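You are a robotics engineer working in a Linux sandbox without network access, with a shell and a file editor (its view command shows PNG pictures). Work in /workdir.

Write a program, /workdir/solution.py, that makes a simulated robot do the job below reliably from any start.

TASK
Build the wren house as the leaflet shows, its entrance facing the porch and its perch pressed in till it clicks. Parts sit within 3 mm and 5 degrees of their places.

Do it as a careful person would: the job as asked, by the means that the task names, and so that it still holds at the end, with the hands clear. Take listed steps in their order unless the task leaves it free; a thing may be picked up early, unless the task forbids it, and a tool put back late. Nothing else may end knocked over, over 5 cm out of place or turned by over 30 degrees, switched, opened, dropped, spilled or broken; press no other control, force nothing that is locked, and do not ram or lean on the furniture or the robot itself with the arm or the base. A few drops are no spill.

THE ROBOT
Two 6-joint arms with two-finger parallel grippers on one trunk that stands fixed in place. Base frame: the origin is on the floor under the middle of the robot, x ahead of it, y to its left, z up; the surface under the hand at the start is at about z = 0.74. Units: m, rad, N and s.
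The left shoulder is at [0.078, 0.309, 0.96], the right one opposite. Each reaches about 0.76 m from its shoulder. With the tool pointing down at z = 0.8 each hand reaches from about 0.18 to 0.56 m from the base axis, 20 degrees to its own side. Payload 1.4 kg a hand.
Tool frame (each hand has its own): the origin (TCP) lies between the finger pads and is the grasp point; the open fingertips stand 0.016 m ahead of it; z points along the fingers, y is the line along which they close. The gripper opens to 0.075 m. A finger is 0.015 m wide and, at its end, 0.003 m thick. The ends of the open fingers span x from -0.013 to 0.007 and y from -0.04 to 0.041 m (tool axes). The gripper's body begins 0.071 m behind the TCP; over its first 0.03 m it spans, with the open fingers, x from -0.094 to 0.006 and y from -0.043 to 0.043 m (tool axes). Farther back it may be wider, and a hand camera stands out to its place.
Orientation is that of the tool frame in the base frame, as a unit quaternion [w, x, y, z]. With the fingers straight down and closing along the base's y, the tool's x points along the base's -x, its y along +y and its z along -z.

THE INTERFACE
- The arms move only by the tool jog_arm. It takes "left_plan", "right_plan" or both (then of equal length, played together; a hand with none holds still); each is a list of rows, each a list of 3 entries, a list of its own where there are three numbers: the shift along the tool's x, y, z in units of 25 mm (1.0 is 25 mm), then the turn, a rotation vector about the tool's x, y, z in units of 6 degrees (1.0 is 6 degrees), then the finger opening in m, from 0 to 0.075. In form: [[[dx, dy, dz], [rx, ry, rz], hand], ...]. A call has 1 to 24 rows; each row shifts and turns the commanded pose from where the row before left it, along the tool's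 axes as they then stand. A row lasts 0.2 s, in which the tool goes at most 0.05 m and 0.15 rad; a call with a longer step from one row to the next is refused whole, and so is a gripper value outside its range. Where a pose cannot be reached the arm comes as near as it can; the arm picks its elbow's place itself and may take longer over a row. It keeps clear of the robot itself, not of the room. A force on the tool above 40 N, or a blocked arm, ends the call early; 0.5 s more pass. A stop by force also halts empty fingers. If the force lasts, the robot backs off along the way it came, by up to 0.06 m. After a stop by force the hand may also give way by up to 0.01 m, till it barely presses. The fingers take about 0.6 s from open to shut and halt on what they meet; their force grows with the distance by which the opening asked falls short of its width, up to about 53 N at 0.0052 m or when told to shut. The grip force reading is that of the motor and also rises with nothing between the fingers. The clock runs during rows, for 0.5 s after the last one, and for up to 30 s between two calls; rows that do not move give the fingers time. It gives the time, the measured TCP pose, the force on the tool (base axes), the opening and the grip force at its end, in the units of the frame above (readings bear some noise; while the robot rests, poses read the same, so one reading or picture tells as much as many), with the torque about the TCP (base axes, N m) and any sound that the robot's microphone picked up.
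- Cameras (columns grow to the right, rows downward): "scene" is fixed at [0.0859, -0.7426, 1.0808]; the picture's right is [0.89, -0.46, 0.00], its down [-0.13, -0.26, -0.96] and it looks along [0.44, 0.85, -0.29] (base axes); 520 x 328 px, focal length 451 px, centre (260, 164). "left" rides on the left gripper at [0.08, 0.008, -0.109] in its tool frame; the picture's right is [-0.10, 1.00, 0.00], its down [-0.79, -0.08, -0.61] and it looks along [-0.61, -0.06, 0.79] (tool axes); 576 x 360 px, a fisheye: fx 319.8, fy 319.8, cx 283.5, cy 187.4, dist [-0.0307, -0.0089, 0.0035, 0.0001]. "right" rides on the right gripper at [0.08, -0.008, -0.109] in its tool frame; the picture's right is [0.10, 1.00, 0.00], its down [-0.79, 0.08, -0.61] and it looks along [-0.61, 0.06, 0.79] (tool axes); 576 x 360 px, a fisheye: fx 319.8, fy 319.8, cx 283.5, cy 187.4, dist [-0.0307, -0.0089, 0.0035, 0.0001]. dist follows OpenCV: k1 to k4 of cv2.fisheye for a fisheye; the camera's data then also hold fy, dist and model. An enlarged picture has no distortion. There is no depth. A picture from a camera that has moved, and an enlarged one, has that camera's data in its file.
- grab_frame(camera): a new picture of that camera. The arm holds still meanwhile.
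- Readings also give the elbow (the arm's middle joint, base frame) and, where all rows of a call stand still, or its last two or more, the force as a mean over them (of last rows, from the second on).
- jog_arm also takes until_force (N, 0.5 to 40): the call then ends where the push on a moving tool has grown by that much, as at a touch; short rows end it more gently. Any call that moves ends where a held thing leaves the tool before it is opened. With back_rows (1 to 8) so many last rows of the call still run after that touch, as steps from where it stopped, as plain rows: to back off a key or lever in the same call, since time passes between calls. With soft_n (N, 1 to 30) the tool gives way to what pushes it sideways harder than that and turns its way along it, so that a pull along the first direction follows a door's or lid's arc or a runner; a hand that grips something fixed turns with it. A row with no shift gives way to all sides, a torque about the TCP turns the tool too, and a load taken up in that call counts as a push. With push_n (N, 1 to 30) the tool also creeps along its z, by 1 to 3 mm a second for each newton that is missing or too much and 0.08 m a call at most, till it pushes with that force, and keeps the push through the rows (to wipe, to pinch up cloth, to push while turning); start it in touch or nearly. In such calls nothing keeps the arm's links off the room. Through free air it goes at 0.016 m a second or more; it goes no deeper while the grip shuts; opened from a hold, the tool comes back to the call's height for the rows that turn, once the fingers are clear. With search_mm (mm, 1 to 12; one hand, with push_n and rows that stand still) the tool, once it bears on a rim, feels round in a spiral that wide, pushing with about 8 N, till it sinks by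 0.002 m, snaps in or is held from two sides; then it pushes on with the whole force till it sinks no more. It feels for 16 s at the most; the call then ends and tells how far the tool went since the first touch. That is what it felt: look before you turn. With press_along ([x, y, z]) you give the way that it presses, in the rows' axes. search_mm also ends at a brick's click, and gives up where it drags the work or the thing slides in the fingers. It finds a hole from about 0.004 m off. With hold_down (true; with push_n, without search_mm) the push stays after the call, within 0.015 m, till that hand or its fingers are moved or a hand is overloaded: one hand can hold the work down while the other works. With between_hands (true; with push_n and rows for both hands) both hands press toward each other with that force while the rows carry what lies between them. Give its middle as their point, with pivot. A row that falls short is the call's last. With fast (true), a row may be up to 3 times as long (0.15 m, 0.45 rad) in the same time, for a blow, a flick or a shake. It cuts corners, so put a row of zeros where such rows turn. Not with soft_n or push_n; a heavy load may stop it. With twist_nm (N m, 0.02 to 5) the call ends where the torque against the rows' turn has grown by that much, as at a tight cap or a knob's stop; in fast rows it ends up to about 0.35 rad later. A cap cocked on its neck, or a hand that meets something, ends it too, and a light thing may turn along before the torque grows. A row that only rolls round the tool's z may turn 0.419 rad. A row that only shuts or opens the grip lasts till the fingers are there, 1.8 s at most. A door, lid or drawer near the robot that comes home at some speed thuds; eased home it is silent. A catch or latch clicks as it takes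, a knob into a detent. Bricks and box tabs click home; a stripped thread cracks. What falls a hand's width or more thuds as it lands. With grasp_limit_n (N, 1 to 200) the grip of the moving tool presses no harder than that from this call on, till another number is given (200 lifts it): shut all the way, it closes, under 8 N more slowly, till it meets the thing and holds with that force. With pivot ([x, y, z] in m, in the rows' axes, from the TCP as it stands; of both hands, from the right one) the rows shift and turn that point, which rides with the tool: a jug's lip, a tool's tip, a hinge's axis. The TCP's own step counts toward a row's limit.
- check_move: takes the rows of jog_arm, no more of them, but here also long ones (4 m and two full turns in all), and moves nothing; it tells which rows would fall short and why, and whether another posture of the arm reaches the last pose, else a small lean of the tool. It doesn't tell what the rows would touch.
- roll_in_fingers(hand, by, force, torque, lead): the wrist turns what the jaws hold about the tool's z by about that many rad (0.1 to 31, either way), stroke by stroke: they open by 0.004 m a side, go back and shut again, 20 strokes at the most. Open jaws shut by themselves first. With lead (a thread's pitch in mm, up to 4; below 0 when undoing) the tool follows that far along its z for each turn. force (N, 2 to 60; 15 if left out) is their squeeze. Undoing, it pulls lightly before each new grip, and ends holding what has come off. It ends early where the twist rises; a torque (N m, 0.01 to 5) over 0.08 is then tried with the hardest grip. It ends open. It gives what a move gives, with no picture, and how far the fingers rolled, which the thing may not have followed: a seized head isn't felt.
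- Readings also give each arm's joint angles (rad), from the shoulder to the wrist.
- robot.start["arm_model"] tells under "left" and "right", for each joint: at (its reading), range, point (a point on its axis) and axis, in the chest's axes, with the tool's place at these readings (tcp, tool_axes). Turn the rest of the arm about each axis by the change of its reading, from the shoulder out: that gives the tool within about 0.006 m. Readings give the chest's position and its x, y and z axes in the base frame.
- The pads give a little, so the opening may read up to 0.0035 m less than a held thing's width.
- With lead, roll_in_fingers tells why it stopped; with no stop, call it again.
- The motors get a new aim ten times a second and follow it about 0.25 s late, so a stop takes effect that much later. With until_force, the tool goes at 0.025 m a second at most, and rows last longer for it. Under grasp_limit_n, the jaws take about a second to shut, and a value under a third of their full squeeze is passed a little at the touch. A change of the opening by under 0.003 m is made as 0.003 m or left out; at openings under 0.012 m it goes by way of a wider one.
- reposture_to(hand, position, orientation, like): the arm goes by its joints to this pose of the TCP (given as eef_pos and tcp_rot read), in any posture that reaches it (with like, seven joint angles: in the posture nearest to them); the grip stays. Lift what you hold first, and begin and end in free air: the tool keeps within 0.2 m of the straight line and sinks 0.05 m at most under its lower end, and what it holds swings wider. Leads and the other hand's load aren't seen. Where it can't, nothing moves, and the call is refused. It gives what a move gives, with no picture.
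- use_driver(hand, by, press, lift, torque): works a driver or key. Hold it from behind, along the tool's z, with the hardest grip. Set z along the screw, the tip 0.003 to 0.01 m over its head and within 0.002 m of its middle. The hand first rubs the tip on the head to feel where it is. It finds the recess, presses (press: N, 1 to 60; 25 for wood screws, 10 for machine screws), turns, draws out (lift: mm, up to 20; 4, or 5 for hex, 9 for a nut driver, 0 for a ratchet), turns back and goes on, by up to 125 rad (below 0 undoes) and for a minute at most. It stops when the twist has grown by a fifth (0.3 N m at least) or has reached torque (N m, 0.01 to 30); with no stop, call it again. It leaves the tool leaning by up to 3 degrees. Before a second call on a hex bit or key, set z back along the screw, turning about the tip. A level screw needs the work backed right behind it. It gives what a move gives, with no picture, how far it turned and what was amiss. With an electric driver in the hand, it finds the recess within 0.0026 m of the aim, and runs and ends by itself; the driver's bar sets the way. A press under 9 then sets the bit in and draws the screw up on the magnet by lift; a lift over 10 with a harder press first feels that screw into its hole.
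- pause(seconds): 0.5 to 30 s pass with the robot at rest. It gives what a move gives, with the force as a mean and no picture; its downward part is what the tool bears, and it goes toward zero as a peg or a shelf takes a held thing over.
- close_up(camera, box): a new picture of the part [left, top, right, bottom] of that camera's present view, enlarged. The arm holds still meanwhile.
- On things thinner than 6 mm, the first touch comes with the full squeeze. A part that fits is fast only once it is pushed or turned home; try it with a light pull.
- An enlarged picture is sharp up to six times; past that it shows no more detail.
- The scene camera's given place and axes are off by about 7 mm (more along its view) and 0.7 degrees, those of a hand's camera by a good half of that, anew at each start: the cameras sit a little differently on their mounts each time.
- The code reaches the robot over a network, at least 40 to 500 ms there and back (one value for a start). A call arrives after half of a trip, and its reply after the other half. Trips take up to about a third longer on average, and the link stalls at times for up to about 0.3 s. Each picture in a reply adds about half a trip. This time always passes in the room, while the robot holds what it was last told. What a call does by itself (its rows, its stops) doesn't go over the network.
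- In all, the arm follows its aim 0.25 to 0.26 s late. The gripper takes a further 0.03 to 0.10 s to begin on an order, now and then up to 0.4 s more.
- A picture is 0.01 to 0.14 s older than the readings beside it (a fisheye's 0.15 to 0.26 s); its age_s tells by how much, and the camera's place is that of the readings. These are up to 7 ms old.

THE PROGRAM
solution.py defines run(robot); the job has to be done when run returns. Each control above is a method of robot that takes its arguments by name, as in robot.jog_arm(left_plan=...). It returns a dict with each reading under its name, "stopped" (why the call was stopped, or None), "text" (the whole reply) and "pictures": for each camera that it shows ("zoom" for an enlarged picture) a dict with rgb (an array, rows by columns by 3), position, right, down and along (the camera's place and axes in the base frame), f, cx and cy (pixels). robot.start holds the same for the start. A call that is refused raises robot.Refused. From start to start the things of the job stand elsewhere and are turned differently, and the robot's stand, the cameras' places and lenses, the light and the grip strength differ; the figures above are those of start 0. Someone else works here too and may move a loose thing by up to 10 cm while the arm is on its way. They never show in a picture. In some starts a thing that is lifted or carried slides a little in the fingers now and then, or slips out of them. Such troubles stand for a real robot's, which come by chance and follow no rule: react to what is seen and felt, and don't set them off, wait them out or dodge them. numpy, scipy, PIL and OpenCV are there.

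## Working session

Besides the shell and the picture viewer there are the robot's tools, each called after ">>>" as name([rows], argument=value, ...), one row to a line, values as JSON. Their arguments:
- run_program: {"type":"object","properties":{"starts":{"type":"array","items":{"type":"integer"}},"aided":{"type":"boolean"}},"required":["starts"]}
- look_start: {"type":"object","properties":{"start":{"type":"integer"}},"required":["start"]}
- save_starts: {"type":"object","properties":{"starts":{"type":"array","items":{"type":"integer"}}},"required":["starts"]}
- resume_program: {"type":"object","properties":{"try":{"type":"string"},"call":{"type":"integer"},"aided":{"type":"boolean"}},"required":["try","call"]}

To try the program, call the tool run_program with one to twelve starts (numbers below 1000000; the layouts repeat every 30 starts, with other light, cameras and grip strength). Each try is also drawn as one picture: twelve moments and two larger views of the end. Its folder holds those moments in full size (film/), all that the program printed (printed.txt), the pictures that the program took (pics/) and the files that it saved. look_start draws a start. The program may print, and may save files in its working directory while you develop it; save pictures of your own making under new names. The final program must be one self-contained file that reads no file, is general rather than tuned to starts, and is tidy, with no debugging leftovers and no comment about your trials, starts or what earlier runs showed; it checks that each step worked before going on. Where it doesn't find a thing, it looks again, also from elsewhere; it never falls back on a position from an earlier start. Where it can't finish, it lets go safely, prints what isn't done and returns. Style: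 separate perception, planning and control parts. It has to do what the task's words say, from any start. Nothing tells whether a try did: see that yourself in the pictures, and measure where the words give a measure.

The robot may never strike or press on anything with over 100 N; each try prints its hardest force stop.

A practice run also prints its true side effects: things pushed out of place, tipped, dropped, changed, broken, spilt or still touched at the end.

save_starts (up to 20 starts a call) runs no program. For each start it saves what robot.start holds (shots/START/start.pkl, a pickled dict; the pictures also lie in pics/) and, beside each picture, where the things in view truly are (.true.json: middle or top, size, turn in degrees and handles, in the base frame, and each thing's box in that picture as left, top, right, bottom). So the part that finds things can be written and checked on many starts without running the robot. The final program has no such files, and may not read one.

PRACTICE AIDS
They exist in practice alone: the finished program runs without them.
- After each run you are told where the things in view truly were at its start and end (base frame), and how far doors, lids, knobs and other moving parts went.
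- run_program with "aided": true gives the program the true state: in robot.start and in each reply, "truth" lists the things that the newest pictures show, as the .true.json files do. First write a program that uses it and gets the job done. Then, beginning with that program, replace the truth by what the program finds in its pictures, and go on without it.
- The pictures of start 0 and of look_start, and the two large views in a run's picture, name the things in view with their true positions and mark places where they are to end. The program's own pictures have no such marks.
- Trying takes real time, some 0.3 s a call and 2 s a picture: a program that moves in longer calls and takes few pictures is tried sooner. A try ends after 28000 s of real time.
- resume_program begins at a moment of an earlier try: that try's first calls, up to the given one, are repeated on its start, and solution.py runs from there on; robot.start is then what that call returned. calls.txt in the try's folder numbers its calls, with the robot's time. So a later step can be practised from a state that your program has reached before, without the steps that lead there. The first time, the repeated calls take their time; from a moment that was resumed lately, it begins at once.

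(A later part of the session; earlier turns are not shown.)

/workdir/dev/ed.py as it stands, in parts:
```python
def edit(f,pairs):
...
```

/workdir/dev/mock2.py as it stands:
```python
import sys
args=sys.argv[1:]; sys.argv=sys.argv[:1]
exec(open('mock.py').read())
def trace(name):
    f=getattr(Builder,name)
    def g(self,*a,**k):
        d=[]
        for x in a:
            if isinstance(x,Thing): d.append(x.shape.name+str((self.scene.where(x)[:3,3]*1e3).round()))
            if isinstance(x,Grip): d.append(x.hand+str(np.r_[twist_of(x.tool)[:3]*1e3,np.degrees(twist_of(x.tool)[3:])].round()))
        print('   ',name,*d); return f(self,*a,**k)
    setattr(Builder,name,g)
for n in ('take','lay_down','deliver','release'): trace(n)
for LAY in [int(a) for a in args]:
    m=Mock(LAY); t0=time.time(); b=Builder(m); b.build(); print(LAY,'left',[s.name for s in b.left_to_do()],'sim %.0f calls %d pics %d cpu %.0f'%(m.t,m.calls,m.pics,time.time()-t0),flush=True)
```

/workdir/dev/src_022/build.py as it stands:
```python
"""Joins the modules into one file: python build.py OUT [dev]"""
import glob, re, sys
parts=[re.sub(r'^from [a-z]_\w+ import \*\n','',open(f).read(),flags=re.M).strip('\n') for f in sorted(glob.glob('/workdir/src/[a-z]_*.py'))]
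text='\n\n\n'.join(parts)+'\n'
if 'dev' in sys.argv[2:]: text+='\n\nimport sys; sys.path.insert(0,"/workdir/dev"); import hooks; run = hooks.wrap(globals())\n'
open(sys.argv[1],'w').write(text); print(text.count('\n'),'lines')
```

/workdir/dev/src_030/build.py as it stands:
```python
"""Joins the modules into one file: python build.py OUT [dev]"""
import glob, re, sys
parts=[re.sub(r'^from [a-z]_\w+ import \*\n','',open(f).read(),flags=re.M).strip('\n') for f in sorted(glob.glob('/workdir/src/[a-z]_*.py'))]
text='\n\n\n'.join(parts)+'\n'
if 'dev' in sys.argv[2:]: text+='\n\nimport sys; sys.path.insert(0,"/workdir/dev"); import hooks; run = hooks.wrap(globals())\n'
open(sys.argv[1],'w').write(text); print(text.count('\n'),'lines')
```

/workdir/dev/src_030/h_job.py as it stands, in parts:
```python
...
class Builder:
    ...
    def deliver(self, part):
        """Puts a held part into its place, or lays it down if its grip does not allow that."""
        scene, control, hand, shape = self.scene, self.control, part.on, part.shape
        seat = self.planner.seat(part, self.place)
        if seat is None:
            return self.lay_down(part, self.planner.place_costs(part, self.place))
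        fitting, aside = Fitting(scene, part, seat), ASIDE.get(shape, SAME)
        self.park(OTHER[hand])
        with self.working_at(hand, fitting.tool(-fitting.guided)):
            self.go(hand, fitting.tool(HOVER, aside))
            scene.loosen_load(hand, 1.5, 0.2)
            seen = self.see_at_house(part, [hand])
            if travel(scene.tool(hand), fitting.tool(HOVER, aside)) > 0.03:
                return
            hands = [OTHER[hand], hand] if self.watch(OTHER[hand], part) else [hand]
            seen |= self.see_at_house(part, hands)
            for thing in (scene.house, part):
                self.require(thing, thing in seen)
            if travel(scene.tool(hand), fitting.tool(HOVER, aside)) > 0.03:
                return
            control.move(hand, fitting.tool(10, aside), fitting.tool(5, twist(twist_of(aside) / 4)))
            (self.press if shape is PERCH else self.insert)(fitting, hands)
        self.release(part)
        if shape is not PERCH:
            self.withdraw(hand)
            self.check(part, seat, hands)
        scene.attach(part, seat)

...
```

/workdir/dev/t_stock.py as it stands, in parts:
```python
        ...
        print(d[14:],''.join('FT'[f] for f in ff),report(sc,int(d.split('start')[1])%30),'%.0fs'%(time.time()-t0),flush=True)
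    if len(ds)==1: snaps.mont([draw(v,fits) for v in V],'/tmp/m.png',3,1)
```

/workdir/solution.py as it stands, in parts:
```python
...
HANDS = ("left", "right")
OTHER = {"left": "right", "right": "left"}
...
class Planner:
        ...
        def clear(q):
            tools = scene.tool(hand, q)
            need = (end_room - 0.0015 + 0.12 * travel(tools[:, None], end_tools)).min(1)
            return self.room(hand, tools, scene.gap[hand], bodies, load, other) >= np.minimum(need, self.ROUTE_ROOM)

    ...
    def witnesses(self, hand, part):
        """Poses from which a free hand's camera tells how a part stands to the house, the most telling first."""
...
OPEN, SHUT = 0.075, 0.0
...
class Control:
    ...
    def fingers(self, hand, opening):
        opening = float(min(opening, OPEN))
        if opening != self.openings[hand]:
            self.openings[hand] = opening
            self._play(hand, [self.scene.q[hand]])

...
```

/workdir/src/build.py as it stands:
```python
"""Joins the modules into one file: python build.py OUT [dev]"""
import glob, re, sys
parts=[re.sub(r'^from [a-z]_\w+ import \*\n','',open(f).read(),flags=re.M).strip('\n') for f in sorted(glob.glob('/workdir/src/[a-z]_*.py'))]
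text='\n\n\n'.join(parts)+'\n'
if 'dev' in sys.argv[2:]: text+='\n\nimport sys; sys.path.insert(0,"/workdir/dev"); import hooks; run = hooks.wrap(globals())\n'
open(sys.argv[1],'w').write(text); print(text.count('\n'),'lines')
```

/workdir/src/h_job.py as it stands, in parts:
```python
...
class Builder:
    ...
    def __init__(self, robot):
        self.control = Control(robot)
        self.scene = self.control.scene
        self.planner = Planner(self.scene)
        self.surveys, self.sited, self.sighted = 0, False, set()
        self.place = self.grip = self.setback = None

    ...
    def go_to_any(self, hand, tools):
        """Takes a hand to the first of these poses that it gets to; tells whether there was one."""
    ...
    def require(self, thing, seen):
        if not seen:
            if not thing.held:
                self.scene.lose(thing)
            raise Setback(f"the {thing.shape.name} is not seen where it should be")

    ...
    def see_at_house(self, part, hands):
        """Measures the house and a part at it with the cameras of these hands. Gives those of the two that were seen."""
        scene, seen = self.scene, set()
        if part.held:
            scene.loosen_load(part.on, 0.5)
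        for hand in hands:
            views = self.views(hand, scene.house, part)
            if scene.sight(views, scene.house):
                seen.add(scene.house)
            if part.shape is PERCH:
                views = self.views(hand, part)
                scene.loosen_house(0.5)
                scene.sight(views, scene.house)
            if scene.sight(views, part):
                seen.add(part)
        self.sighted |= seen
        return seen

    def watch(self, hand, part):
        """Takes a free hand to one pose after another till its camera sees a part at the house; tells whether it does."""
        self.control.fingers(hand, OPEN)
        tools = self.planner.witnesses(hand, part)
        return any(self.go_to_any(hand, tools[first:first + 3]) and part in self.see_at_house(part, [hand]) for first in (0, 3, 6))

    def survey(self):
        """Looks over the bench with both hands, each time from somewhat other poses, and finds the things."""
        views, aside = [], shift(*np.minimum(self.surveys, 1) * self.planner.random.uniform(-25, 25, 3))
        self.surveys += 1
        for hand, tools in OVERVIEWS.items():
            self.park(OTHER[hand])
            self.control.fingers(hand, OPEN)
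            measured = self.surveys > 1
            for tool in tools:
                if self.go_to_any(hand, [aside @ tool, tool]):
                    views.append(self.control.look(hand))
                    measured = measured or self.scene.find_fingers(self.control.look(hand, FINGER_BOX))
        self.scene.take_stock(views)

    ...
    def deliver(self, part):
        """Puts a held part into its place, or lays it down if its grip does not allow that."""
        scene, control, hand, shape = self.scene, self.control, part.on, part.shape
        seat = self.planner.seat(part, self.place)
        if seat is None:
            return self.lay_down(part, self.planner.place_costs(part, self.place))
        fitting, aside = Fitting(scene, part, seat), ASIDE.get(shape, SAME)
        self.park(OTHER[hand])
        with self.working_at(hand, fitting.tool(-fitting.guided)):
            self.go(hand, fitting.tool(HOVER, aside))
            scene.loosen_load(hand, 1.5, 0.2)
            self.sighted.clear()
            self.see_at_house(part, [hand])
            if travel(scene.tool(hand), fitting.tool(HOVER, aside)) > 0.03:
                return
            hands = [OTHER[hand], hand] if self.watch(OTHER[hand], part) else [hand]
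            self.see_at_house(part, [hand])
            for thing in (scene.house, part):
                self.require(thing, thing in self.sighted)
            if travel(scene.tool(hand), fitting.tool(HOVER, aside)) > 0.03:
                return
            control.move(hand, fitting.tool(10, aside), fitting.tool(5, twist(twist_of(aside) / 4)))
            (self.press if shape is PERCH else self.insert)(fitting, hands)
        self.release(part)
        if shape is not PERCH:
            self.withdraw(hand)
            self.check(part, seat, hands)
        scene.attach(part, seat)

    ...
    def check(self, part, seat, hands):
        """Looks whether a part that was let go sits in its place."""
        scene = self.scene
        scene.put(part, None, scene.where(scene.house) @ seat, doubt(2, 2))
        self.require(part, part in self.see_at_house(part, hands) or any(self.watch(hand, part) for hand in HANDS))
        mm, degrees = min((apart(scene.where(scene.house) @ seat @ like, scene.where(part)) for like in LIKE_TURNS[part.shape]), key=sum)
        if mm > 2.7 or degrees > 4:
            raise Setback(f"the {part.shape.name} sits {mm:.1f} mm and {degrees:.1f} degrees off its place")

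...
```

```bash
cd /workdir/dev; cat > /tmp/e1.py <<'EOF'
from ed import edit
edit('h_job.py',[
("        self.surveys, self.sited, self.sighted = 0, False, set()\n","        self.surveys, self.sited = 0, False\n"),
("        self.sighted |= seen\n",""),
(("    def watch(self, hand, part):","    def survey(self):"),'''    def watch(self, hand, part):
        """Takes a free hand to one pose after another till its camera sees a part at the house. Gives what it saw."""
        self.control.fingers(hand, OPEN)
        tools, seen = self.planner.witnesses(hand, part), set()
        for first in (0, 3, 6):
            if part not in seen and self.go_to_any(hand, tools[first:first + 3]):
                seen |= self.see_at_house(part, [hand])
        return seen

'''),
("""            self.sighted.clear()
            self.see_at_house(part, [hand])
""","""            seen = self.see_at_house(part, [hand])
"""),
("""            hands = [OTHER[hand], hand] if self.watch(OTHER[hand], part) else [hand]
            self.see_at_house(part, [hand])
            for thing in (scene.house, part):
                self.require(thing, thing in self.sighted)
""","""            watched = self.watch(OTHER[hand], part)
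            hands = [OTHER[hand], hand] if part in watched else [hand]
            seen |= watched | self.see_at_house(part, [hand])
            for thing in (scene.house, part):
                self.require(thing, thing in seen)
"""),
("any(self.watch(hand, part) for hand in HANDS))","any(part in self.watch(hand, part) for hand in HANDS))"),
])
EOF
PYTHONPATH=. python /tmp/e1.py; cd ../src; python build.py ../solution.py; cd ../dev; cat mock.py; (timeout 500 python mock2.py 3 & timeout 500 python mock2.py 19; wait) 2>&1 | tail -70
```

```text
2448 lines
"""Kinematic stand-in for the robot, to shake out slips in the program's logic (no vision, no contact)."""
from dbg import *
import h_job; from h_job import *
import study,t_plan
class Mock:
    class Refused(Exception): pass
    def __init__(s,lay):
        s.start=pickle.load(open(f'/workdir/shots/{lay}/start.pkl','rb')); s.T={h:read_pose(s.start,h) for h in HANDS}; s.gap={h:0.075 for h in HANDS}; s.t=0; s.calls=0; s.pics=0
        s.X={h:inv(s.T[h])@camera_of(s.start['pictures'][h]) for h in HANDS}; s.width=0.01; s.nudges=0
    def jog_arm(s,left_plan=None,right_plan=None,**k):
        for h,p in zip(HANDS,(left_plan,right_plan)):
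            for d,w,g in p or []:
                assert len(p)<=24 and np.linalg.norm(d)<=2 and np.linalg.norm(w)*np.radians(6)<=0.15 and 0<=g<=0.075,(d,w,g)
                s.T[h]=s.T[h]@twist(np.r_[np.array(d)*0.025,np.array(w)*np.radians(6)]); s.gap[h]=g if g else (s.width if s.who==h else 0)
        s.t+=0.2*len(left_plan or right_plan)+0.8; s.calls+=1; s.nudges+=bool(left_plan and right_plan)
        r=dict(text='heard: snap' if s.nudges==4 else '',stopped=None,time=s.t)
        for h in HANDS:
            x,y,z,w=Rotation.from_matrix(s.T[h][:3,:3]).as_quat(); r.update({h+'_tcp_rot':[w,x,y,z],h+'_eef_pos':s.T[h][:3,3].tolist(),h+'_finger_gap':s.gap[h],h+'_force':[0,0,0]})
        return r
    def grab_frame(s,camera):
        C=s.T[camera]@s.X[camera]; p=dict(s.start['pictures'][camera],right=C[:3,0],down=C[:3,1],along=C[:3,2],position=C[:3,3]); s.pics+=1
        return dict(pictures={camera:p,'zoom':p})
    def close_up(s,camera,box): return s.grab_frame(camera)
def stock(self,views):
    for a,b in zip(self.things,t_plan.scene_of(LAY).things): a.missing=False; self.covariance[a.rows,a.rows]=1e-6; a.local=b.local
Scene.take_stock=stock; Scene.find_fingers=lambda s,v:True; Scene.sight=lambda s,*a,**k:True
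depth=Fitting.depth
Fitting.depth=lambda s: 5 if s.part.shape is PERCH else depth(s)
def attempt(self,action,*a):
    try: action(*a)
    except Setback as e: self.setback=e; print('  !!',e); return False
    return True
Builder.attempt=attempt
take=Builder.take
def take2(self,thing,grip): self.control.robot.width=grip.width; self.control.robot.who=grip.hand; return take(self,thing,grip)
Builder.take=take2
for LAY in [int(a) for a in sys.argv[1:]]:
    m=Mock(LAY); t0=time.time(); b=Builder(m); b.build(); print(LAY,'left',[s.name for s in b.left_to_do()],'sim %.0f calls %d pics %d cpu %.0f'%(m.t,m.calls,m.pics,time.time()-t0),flush=True)
    take floor[515.  19. 758.] left[   0.   63.    4. -180.    0.    0.]
    release floor[418.  37. 760.]
    take plain gable[602. 290. 765.] left[  -0.   -6.  143. -107.  107.   34.]
    deliver plain gable[601. 293. 802.]
    release plain gable[394.  -9. 757.]
    take wall[387. 290. 765.] left[ -0.   0.  82.   0. 180.   0.]
    deliver wall[387. 290. 802.]
    release wall[374.  60. 757.]
    take wall[457. 290. 765.] left[   0.   -0.   82. -180.    0.    0.]
    deliver wall[457. 290. 802.]
    release wall[463.  13. 757.]
    take entrance gable[532. 290. 765.] left[   3.   -0.  116. -178.    0.   23.]
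    deliver entrance gable[530. 290. 800.]
    release entrance gable[443.  79. 757.]
    take roof panel[ 533. -181.  749.] right[  -2.   -0.   27. -179.    0.   19.]
    deliver roof panel[ 533. -180.  778.]
    release roof panel[379.  59. 857.]
    take roof panel[ 515. -367.  749.] right[ -9.   8.  26. 101. 101. -42.]
    deliver roof panel[ 515. -366.  775.]
    release roof panel[457.  15. 862.]
    take ridge beam[ 395. -249.  749.] right[  -0.   -5.   26. -113.  113.   25.]
    deliver ridge beam[ 395. -249.  779.]
    release ridge beam[417.  37. 881.]
    take perch[ 471. -177.  755.] right[-21.   0.  13.   0. 160.   0.]
    deliver perch[ 473. -178.  781.]
    lay_down perch[ 473. -178.  781.]
    release perch[412. -97. 749.]
    take perch[412. -99. 746.] left[-22.   3.  12. 161.   5.  37.]
    deliver perch[412. -99. 773.]
    release perch[398.  56. 828.]
3 left [] sim 493 calls 275 pics 95 cpu 16
    take plain gable[498. 335. 765.] left[   3.   -0.  116. -178.    0.   23.]
    deliver plain gable[497. 334. 804.]
    release plain gable[362. 139. 755.]
    take wall[285. 357. 765.] left[   3.   -0.   83. -178.    0.   23.]
    deliver wall[284. 357. 802.]
    release wall[354.  72. 754.]
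    take wall[354. 350. 765.] left[   3.   -0.   83. -178.    0.   23.]
    deliver wall[354. 350. 802.]
    release wall[434. 133. 754.]
    take entrance gable[429. 342. 765.] left[   0.   -0.  115. -180.    0.    0.]
    deliver entrance gable[428. 342. 803.]
    release entrance gable[422.  59. 754.]
    take roof panel[ 444. -316.  749.] right[ -9.   0.  26. 127. 127.  -0.]
    deliver roof panel[ 445. -316.  775.]
    release roof panel[358.  75. 858.]
    take roof panel[ 406. -126.  749.] left[   4.   -0.   26. -166.    0.   69.]
    deliver roof panel[ 406. -126.  782.]
    release roof panel[428. 125. 859.]
    take ridge beam[ 291. -203.  749.] left[  0.   5.  26. 113. 113. -25.]
    deliver ridge beam[ 293. -203.  778.]
    release ridge beam[393. 100. 880.]
    take perch[ 298. -318.  763.] right[-25.   3.  10. 153.   8.  64.]
    deliver perch[ 298. -318.  792.]
    release perch[390.  72. 821.]
19 left [] sim 463 calls 245 pics 90 cpu 26
```

>>> run_program(starts=[200,201,203,204])

```text
start 200: the program ran to its end; ended at 437 s after 306 calls; force stops 0; side effects: none; picture: runs/031_start200/film.png
truly, at the start (base frame, m): wren house floor middle [0.311, 0.017, 0.749], turned 147.0 degrees; plain gable middle [0.449, 0.276, 0.828], turned -93.0 degrees; entrance gable middle [0.379, 0.28, 0.828], turned -93.0 degrees; wren house wall middle [0.304, 0.283, 0.803], turned -93.0 degrees; roof panel middle [0.402, -0.201, 0.759], turned -91.0 degrees; wren house wall middle [0.234, 0.285, 0.803], turned -93.0 degrees; roof panel middle [0.366, -0.342, 0.759], turned -27.0 degrees; ridge beam middle [0.247, -0.223, 0.758], turned -1.0 degrees; perch middle [0.304, -0.199, 0.755], turned -47.0 degrees; roof parts board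 middle [0.346, -0.259, 0.751], turned -91.0 degrees; slotted wall board middle [0.339, 0.281, 0.752], turned -93.0 degrees; wren house leaflet middle [0.634, -0.023, 0.873], turned -94.0 degrees
truly, at the end (base frame, m): wren house floor middle [0.313, 0.021, 0.749], turned 148.0 degrees; plain gable middle [0.278, -0.034, 0.821], turned -32.0 degrees; entrance gable middle [0.331, 0.05, 0.821], turned 148.0 degrees; roof panel middle [0.261, 0.035, 0.868], turned 148.0 degrees; wren house wall middle [0.347, -0.018, 0.796], turned -122.0 degrees; roof panel middle [0.348, -0.019, 0.868], turned -32.0 degrees; ridge beam middle [0.304, 0.008, 0.892], turned -31.0 degrees; slotted wall board middle [0.339, 0.281, 0.752], turned -93.0 degrees; roof parts board middle [0.346, -0.259, 0.751], turned -91.0 degrees

start 201: the program ran to its end; ended at 462 s after 295 calls; force stops 0; side effects: none; picture: runs/031_start201/film.png
truly, at the start (base frame, m): wren house floor middle [0.403, 0.093, 0.749], turned -46.0 degrees; plain gable middle [0.552, 0.34, 0.828], turned -90.0 degrees; entrance gable middle [0.482, 0.34, 0.828], turned -90.0 degrees; wren house wall middle [0.407, 0.34, 0.803], turned -90.0 degrees; roof panel middle [0.459, -0.125, 0.759], turned -94.0 degrees; wren house wall middle [0.337, 0.34, 0.803], turned -90.0 degrees; roof panel middle [0.453, -0.311, 0.759], turned -79.0 degrees; ridge beam middle [0.336, -0.178, 0.758], turned -3.0 degrees; perch middle [0.412, -0.225, 0.755], turned 178.0 degrees; slotted wall board middle [0.442, 0.34, 0.752], turned -90.0 degrees; roof parts board middle [0.434, -0.219, 0.751], turned -93.0 degrees
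truly, at the end (base frame, m): wren house floor middle [0.411, 0.086, 0.749], turned 26.0 degrees; plain gable middle [0.382, 0.144, 0.821], turned -154.0 degrees; entrance gable middle [0.426, 0.055, 0.821], turned 26.0 degrees; wren house wall middle [0.449, 0.121, 0.796], turned 116.0 degrees; roof panel middle [0.45, 0.122, 0.868], turned 26.0 degrees; wren house wall middle [0.359, 0.077, 0.796], turned 116.0 degrees; roof panel middle [0.358, 0.076, 0.868], turned -154.0 degrees; ridge beam middle [0.404, 0.099, 0.892], turned 27.0 degrees; perch middle [0.434, 0.038, 0.794], turned -154.0 degrees; slotted wall board middle [0.442, 0.34, 0.752], turned -90.0 degrees; roof parts board middle [0.434, -0.219, 0.751], turned -93.0 degrees

start 203: the program ran to its end; ended at 1523 s after 918 calls; force stops 1, the hardest at 41 N; side effects: wren front on the floor; picture: runs/031_start203/film.png
truly, at the start (base frame, m): wren house floor middle [0.42, 0.072, 0.749], turned -14.0 degrees; plain gable middle [0.551, 0.352, 0.828], turned -93.0 degrees; entrance gable middle [0.481, 0.356, 0.828], turned -93.0 degrees; wren house wall middle [0.406, 0.36, 0.803], turned -93.0 degrees; roof panel middle [0.47, -0.127, 0.759], turned 48.0 degrees; wren house wall middle [0.336, 0.363, 0.803], turned -93.0 degrees; roof panel middle [0.523, -0.327, 0.759], turned -12.0 degrees; ridge beam middle [0.339, -0.189, 0.758], turned 1.0 degrees; perch middle [0.393, -0.249, 0.755], turned -138.0 degrees; slotted wall board middle [0.441, 0.358, 0.752], turned -93.0 degrees; roof parts board middle [0.44, -0.222, 0.751], turned -89.0 degrees
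truly, at the end (base frame, m): wren house floor middle [0.373, 0.072, 0.749], turned 159.0 degrees; plain gable middle [0.506, -0.058, 0.765], turned 93.0 degrees; wren house wall middle [0.322, 0.076, 0.796], turned 69.0 degrees; roof panel middle [0.566, 0.051, 0.773], turned -173.0 degrees; wren house wall middle [0.415, 0.04, 0.796], turned -110.0 degrees; roof panel middle [0.548, -0.011, 0.75], turned 179.0 degrees; ridge beam middle [0.611, -0.009, 0.749], turned -176.0 degrees; perch middle [0.357, 0.185, 0.755], turned -49.0 degrees; slotted wall board middle [0.441, 0.358, 0.752], turned -93.0 degrees; roof parts board middle [0.44, -0.222, 0.751], turned -89.0 degrees
Not in place: perch. Last setback: the floor is not to be found.

start 204: the program ran to its end; ended at 501 s after 288 calls; force stops 0; side effects: none; picture: runs/031_start204/film.png
truly, at the start (base frame, m): wren house floor middle [0.474, 0.039, 0.749], turned 77.0 degrees; plain gable middle [0.548, 0.284, 0.828], turned -93.0 degrees; entrance gable middle [0.478, 0.287, 0.828], turned -93.0 degrees; wren house wall middle [0.403, 0.291, 0.803], turned -93.0 degrees; roof panel middle [0.477, -0.18, 0.759], turned -2.0 degrees; wren house wall middle [0.333, 0.294, 0.803], turned -93.0 degrees; roof panel middle [0.507, -0.333, 0.759], turned -84.0 degrees; ridge beam middle [0.342, -0.254, 0.758], turned 6.0 degrees; perch middle [0.397, -0.376, 0.755], turned -107.0 degrees; roof parts board middle [0.446, -0.278, 0.751], turned -84.0 degrees; slotted wall board middle [0.438, 0.289, 0.752], turned -93.0 degrees
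truly, at the end (base frame, m): wren house floor middle [0.338, -0.038, 0.749], turned 1.0 degrees; plain gable middle [0.336, 0.026, 0.821], turned -179.0 degrees; entrance gable middle [0.339, -0.073, 0.821], turned 1.0 degrees; wren house wall middle [0.388, -0.023, 0.796], turned -89.0 degrees; roof panel middle [0.389, -0.022, 0.868], turned 2.0 degrees; wren house wall middle [0.288, -0.025, 0.796], turned -89.0 degrees; roof panel middle [0.286, -0.025, 0.868], turned -178.0 degrees; ridge beam middle [0.338, -0.023, 0.892], turned 2.0 degrees; perch middle [0.34, -0.092, 0.794], turned 1.0 degrees; slotted wall board middle [0.438, 0.289, 0.752], turned -93.0 degrees; roof parts board middle [0.446, -0.278, 0.751], turned -84.0 degrees
```

View /workdir/runs/031_start203/film.png

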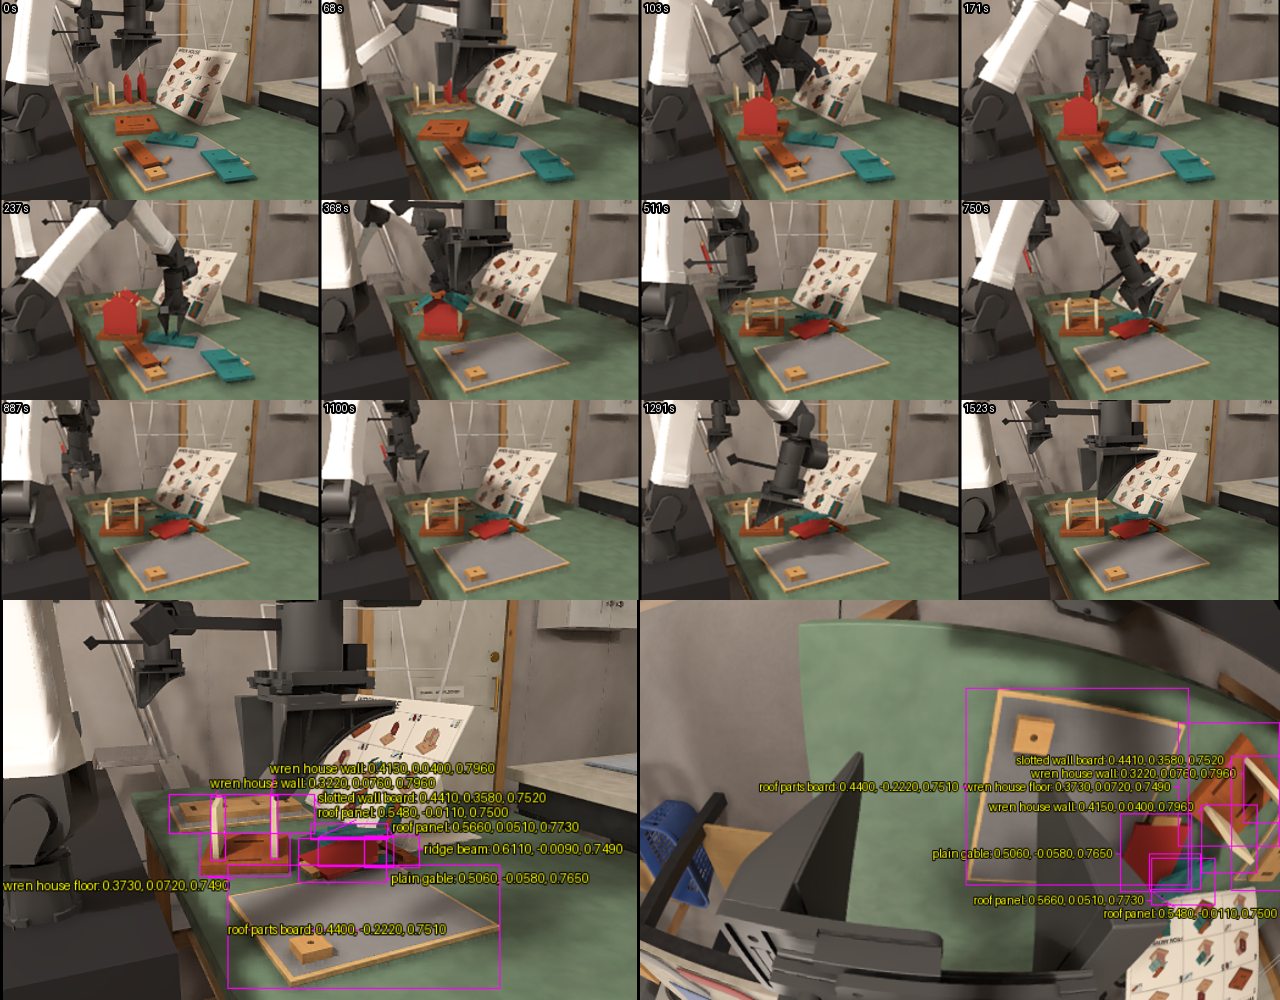

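```bash
cd /workdir/runs/031_start203; ls; ls film pics | head -30; wc calls.txt; head -5 calls.txt; grep -n -i "stop\|heard\|force" calls.txt | head -30
```

```text
calls.txt
film
film.png
pics
printed.txt
solution.py
film:
00_0s.png
01_68s.png
02_103s.png
03_171s.png
04_237s.png
05_368s.png
06_511s.png
07_750s.png
08_887s.png
09_1100s.png
10_1291s.png
11_1523s.png

pics:
000_left.json
000_left.png
000_right.json
000_right.png
000_scene.json
000_scene.png
002_right.json
002_right.png
003_zoom.json
003_zoom.png
005_right.json
005_right.png
008_right.json
008_right.png
012_left.json
  918  3672 19517 calls.txt
1 2.4 s jog_arm
2 2.4 s grab_frame
3 2.5 s close_up
4 5.0 s jog_arm
5 5.0 s grab_frame
```

```bash
cd /workdir/runs/031_start203; awk '$2>360 && $2<520' calls.txt | awk '{printf "%s:%s:%s ", $1,$2,substr($4,1,1)}'; echo; cat pics/000_left.json | head -30; ls pics | grep png | awk -F_ '$1>205 && $1<330' | tr '\n' ' '
```

```text
275:361.6:j 276:362.8:j 277:368.2:j 278:370.0:j 279:370.0:c 280:372.5:j 281:372.5:c 282:373.6:j 283:374.5:j 284:375.5:j 285:377.5:j 286:386.0:j 287:391.2:j 288:391.2:g 289:391.3:c 290:392.7:j 291:397.2:j 292:397.3:c 293:397.6:c 294:401.4:j 295:401.5:c 296:401.8:c 297:404.4:j 298:404.5:c 299:404.6:c 300:404.8:g 301:404.9:c 302:406.2:j 303:406.3:g 304:406.4:c 305:407.6:j 306:412.4:j 307:412.5:g 308:413.7:j 309:414.9:j 310:414.9:g 311:415.1:c 312:416.1:j 313:417.1:j 314:418.2:j 315:419.4:j 316:424.8:j 317:430.1:j 318:431.5:j 319:432.7:j 320:432.7:g 321:432.9:c 322:435.0:j 323:436.3:j 324:437.7:j 325:439.0:j 326:441.6:j 327:441.6:g 328:441.8:c 329:444.1:j 330:444.1:g 331:445.5:j 332:446.7:j 333:446.7:g 334:446.9:c 335:448.2:j 336:449.2:j 337:450.1:j 338:451.1:j 339:452.2:j 340:453.4:j 341:458.8:j 342:464.1:j 343:465.5:j 344:466.9:j 345:466.9:g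 346:467.1:c 347:469.1:j 348:470.5:j 349:471.8:j 350:473.0:j 351:474.4:j 352:475.8:j 353:480.0:j 354:482.8:j 355:482.9:c 356:483.1:c 357:484.4:j 358:489.9:j 359:490.6:j 360:490.7:c 361:490.9:c 362:494.9:j 363:495.0:c 364:495.3:c 365:500.4:j 366:500.4:c 367:500.7:c 368:500.9:c 369:501.1:c 370:501.3:g 371:505.8:j 372:508.0:j 373:508.1:g 374:511.3:j 375:511.4:g 376:514.1:j 377:514.2:g 378:517.9:j 379:518.0:g 
{"position": [0.1941, 0.4538, 1.0697], "right": [0.0917, 0.9958, 0.0074], "down": [0.789, -0.0771, 0.6096], "along": [0.6076, -0.0501, -0.7927], "f": 319.8, "cx": 283.5, "cy": 187.4, "fy": 319.8, "dist": [-0.0307, -0.0089, 0.0035, 0.0001], "model": "fisheye", "age_s": 0.226}210_right.png 214_zoom.png 215_right.png 217_zoom.png 218_right.png 225_zoom.png 226_right.png 233_right.png 235_right.png 244_right.png 246_zoom.png 247_right.png 249_zoom.png 250_right.png 262_zoom.png 263_right.png 269_zoom.png 271_right.png 276_right.png 278_zoom.png 279_right.png 282_zoom.png 283_right.png 290_zoom.png 291_zoom.png 295_zoom.png 298_zoom.png 302_zoom.png 304_right.png 309_zoom.png 315_zoom.png 317_zoom.png 325_left.png 326_zoom.png 329_zoom.png 
```

```bash
cd /workdir/runs/031_start203; ls pics | grep png | awk -F_ '$1>=329 && $1<450' | tr '\n' ' '; echo; awk '$4!="jog_arm"{n++} $1>=286 && $1<=371 && $4!="jog_arm" {print $1,$2,$4,n}' calls.txt | tr '\n' ';'; ls pics | grep -c png
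```

```text
329_zoom.png 330_zoom.png 332_zoom.png 333_zoom.png 335_zoom.png 336_zoom.png 337_left.png 338_zoom.png 340_left.png 341_zoom.png 345_right.png 348_left.png 349_zoom.png 358_left.png 359_zoom.png 366_left.png 367_zoom.png 369_right.png 372_left.png 373_zoom.png 385_left.png 386_zoom.png 395_zoom.png 396_zoom.png 401_zoom.png 402_zoom.png 404_zoom.png 405_zoom.png 407_zoom.png 408_zoom.png 409_zoom.png 410_zoom.png 411_right.png 414_right.png 417_right.png 419_right.png 421_right.png 423_right.png 425_right.png 428_right.png 430_right.png 433_right.png 435_right.png 437_right.png 439_right.png 441_right.png 443_right.png 444_right.png 446_right.png 448_right.png 
288 391.2 grab_frame 86;289 391.3 close_up 87;292 397.3 close_up 88;293 397.6 close_up 89;295 401.5 close_up 90;296 401.8 close_up 91;298 404.5 close_up 92;299 404.6 close_up 93;300 404.8 grab_frame 94;301 404.9 close_up 95;303 406.3 grab_frame 96;304 406.4 close_up 97;307 412.5 grab_frame 98;310 414.9 grab_frame 99;311 415.1 close_up 100;320 432.7 grab_frame 101;321 432.9 close_up 102;327 441.6 grab_frame 103;328 441.8 close_up 104;330 444.1 grab_frame 105;333 446.7 grab_frame 106;334 446.9 close_up 107;345 466.9 grab_frame 108;346 467.1 close_up 109;355 482.9 close_up 110;356 483.1 close_up 111;360 490.7 close_up 112;361 490.9 close_up 113;363 495.0 close_up 114;364 495.3 close_up 115;366 500.4 close_up 116;367 500.7 close_up 117;368 500.9 close_up 118;369 501.1 close_up 119;370 501.3 grab_frame 120;401
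```

```bash
cd /workdir/runs/031_start203; python - <<'EOF'
import cv2,numpy as np,glob
ns=[336,338,340,341,345,349,358,359,366,367,369,373,385,386,395,396,401,402,404,405]
ims=[]
for n in ns:
    f=glob.glob('pics/%03d_*.png'%n)[0]; im=cv2.imread(f); h,w=im.shape[:2]; s=320/max(h,w); im=cv2.resize(im,None,fx=s,fy=s,interpolation=cv2.INTER_AREA)
    c=np.zeros((320,320,3),np.uint8); c[:im.shape[0],:im.shape[1]]=im; cv2.putText(c,f[5:-4],(4,16),0,0.55,(0,255,255),1); ims.append(c)
cv2.imwrite('/tmp/m.png',np.vstack([np.hstack(ims[i:i+5]) for i in range(0,20,5)]))
EOF
```

```text
(no output)
```

View /tmp/m.png

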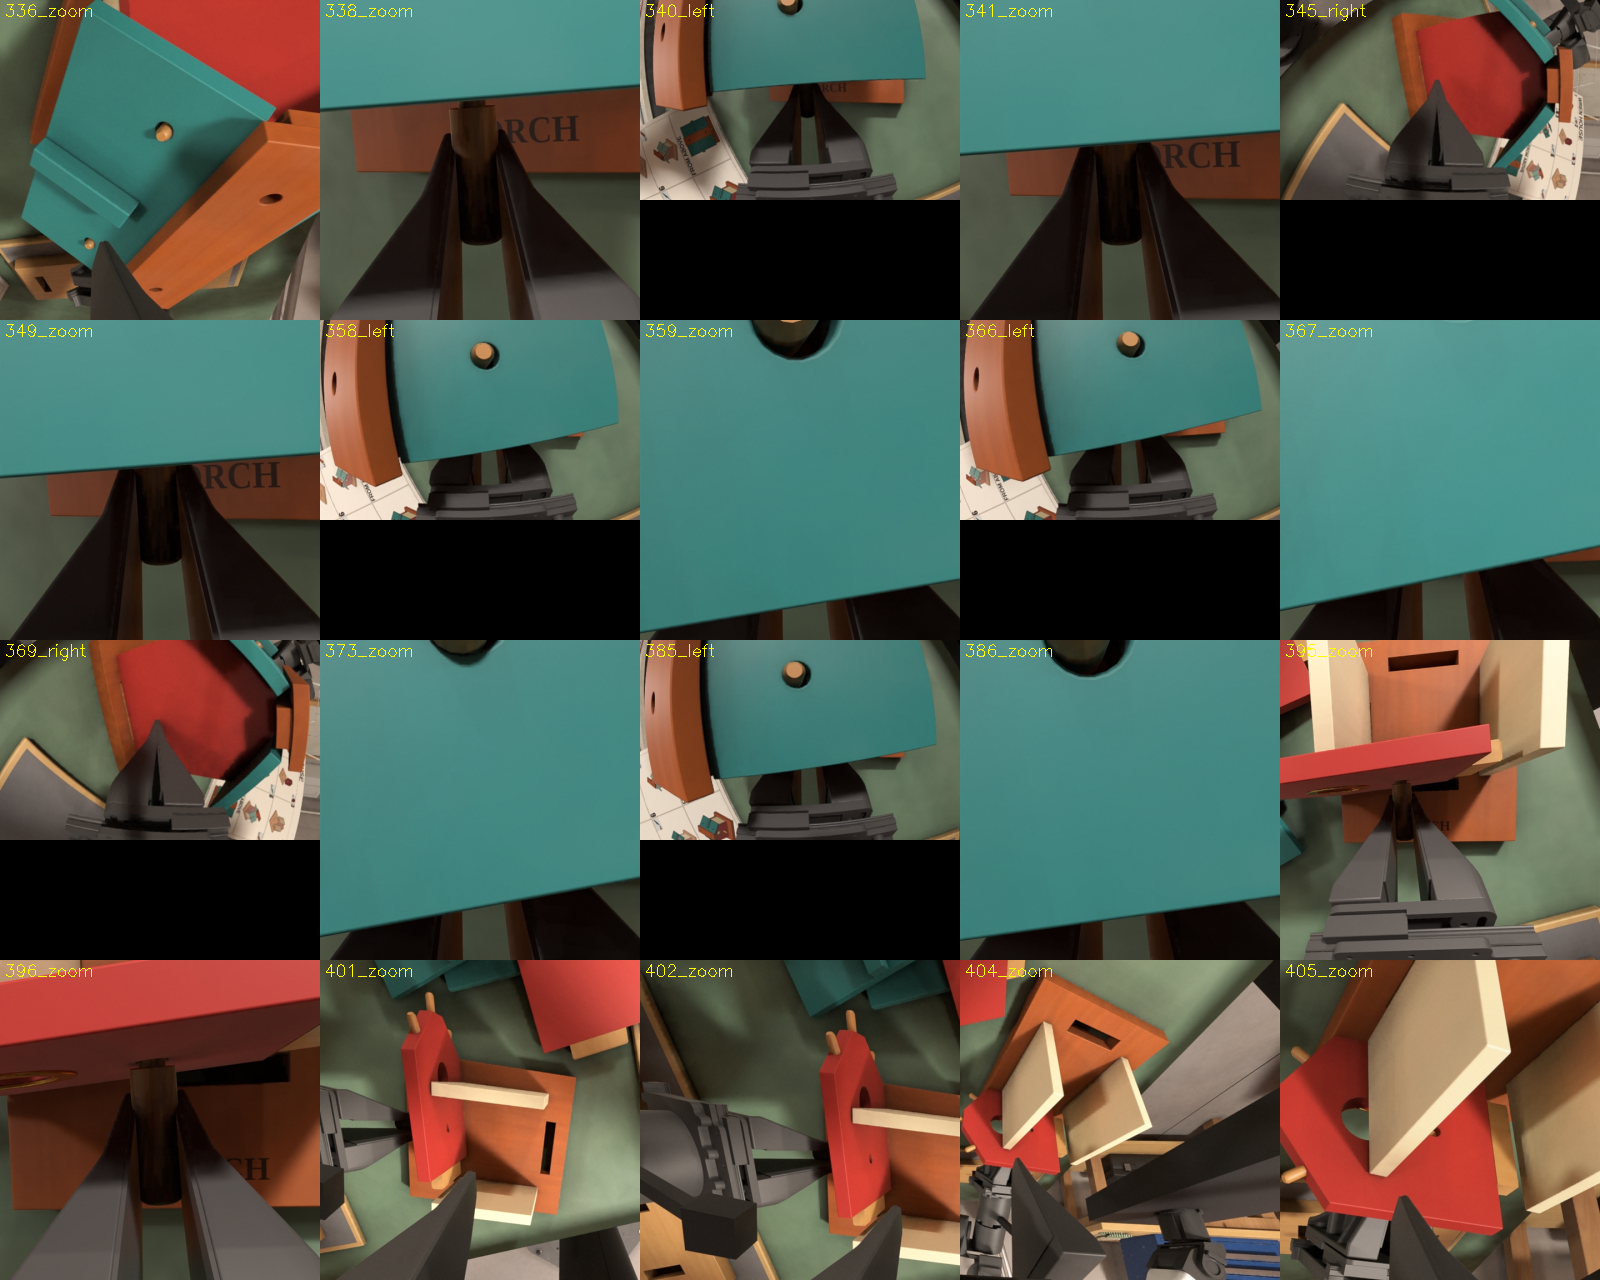

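```bash
cd /workdir/src; python build.py ../solution.py dev; ls ../dev/KEEP; cat ../dev/s.py
```

```text
2451 lines
../dev/KEEP
"""python s.py RUN [level]: short digest of the logs of a run."""
import sys,glob,re
lv=int(sys.argv[2]) if len(sys.argv)>2 else 0
for d in sorted(glob.glob('/workdir/runs/'+sys.argv[1]+'*')):
    L=[re.sub(' +',' ',l.strip()).replace('[ ','[').replace(' ]',']').replace('-0.]','0]').replace('-0. ','0 ').replace('. ',' ') for l in open(d+'/log.txt')]
    out=[]; tries=0
    for l in L:
        if l.startswith('=> depth'):
            tries+=1
            if lv: out.append('\n  '+l)
        elif l.startswith('=> placed'):
            v=[abs(float(x)) for x in l[l.index('[')+1:-1].split()]
            out.append(('\n  '+l) if lv else ' %s%s(%.1f,%.1f)'%(l.split()[2][:3],'' if tries==1 else 'x%d'%tries,max(v[:3]),max(v[3:]))); tries=0
        elif l.startswith('!!'): out.append('\n  '+last+' '+l+'\n  ')
        elif 'Error' in l: out.append('\n  '+l)
        elif 'LAY_DOWN' in l: out.append(' laydown')
        elif 'heard' in l and l[0]!='l' or 'heard' in l and 'snap' not in l: out.append(' <'+l[l.index('heard')+7:]+'>')
        elif lv>1 and l.startswith('v') and not 'rack' in l: out.append('\n    '+l)
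        elif lv and re.search('INSERT|WATCH|CHECK|PRESS|TAKE',l): out.append('\n '+l[:40])
        if re.match(r'[\d.]+ #',l): last=' '.join(l.split()[:3])
    print(d.split('/')[-1],''.join(out).rstrip(),'|',last)
```

>>> run_program(starts=[203,233])

```text
start 203: the program ran to its end; ended at 426 s after 297 calls; force stops 0; side effects: none; picture: runs/032_start203/film.png
truly, at the start (base frame, m): wren house floor middle [0.42, 0.072, 0.749], turned -14.0 degrees; plain gable middle [0.551, 0.352, 0.828], turned -93.0 degrees; entrance gable middle [0.481, 0.356, 0.828], turned -93.0 degrees; wren house wall middle [0.406, 0.36, 0.803], turned -93.0 degrees; roof panel middle [0.47, -0.127, 0.759], turned 48.0 degrees; wren house wall middle [0.336, 0.363, 0.803], turned -93.0 degrees; roof panel middle [0.523, -0.327, 0.759], turned -12.0 degrees; ridge beam middle [0.339, -0.189, 0.758], turned 1.0 degrees; perch middle [0.393, -0.249, 0.755], turned -138.0 degrees; slotted wall board middle [0.441, 0.358, 0.752], turned -93.0 degrees; roof parts board middle [0.44, -0.222, 0.751], turned -89.0 degrees
truly, at the end (base frame, m): wren house floor middle [0.371, 0.043, 0.749], turned 152.0 degrees; plain gable middle [0.342, -0.015, 0.821], turned 152.0 degrees; entrance gable middle [0.388, 0.073, 0.821], turned 152.0 degrees; roof panel middle [0.319, 0.053, 0.868], turned 152.0 degrees; wren house wall middle [0.409, 0.006, 0.796], turned -118.0 degrees; roof panel middle [0.41, 0.005, 0.868], turned -28.0 degrees; ridge beam middle [0.364, 0.03, 0.892], turned -27.0 degrees; slotted wall board middle [0.441, 0.358, 0.752], turned -93.0 degrees; roof parts board middle [0.44, -0.222, 0.751], turned -89.0 degrees

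start 233: the program ran to its end; ended at 514 s after 375 calls; force stops 0; side effects: none; picture: runs/032_start233/film.png
truly, at the start (base frame, m): wren house floor middle [0.42, 0.072, 0.749], turned -14.0 degrees; plain gable middle [0.551, 0.352, 0.828], turned -93.0 degrees; entrance gable middle [0.481, 0.356, 0.828], turned -93.0 degrees; wren house wall middle [0.406, 0.36, 0.803], turned -93.0 degrees; roof panel middle [0.47, -0.127, 0.759], turned 48.0 degrees; wren house wall middle [0.336, 0.363, 0.803], turned -93.0 degrees; roof panel middle [0.523, -0.327, 0.759], turned -12.0 degrees; ridge beam middle [0.339, -0.189, 0.758], turned 1.0 degrees; perch middle [0.393, -0.25, 0.755], turned -138.0 degrees; slotted wall board middle [0.441, 0.358, 0.752], turned -93.0 degrees; roof parts board middle [0.44, -0.223, 0.751], turned -89.0 degrees
truly, at the end (base frame, m): wren house floor middle [0.368, 0.043, 0.749], turned 154.0 degrees; plain gable middle [0.34, -0.015, 0.821], turned 154.0 degrees; entrance gable middle [0.383, 0.075, 0.821], turned 154.0 degrees; roof panel middle [0.315, 0.052, 0.868], turned 155.0 degrees; wren house wall middle [0.407, 0.009, 0.796], turned -116.0 degrees; roof panel middle [0.408, 0.008, 0.868], turned -25.0 degrees; ridge beam middle [0.361, 0.03, 0.892], turned -25.0 degrees; slotted wall board middle [0.441, 0.358, 0.752], turned -93.0 degrees; roof parts board middle [0.44, -0.223, 0.751], turned -89.0 degrees
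```

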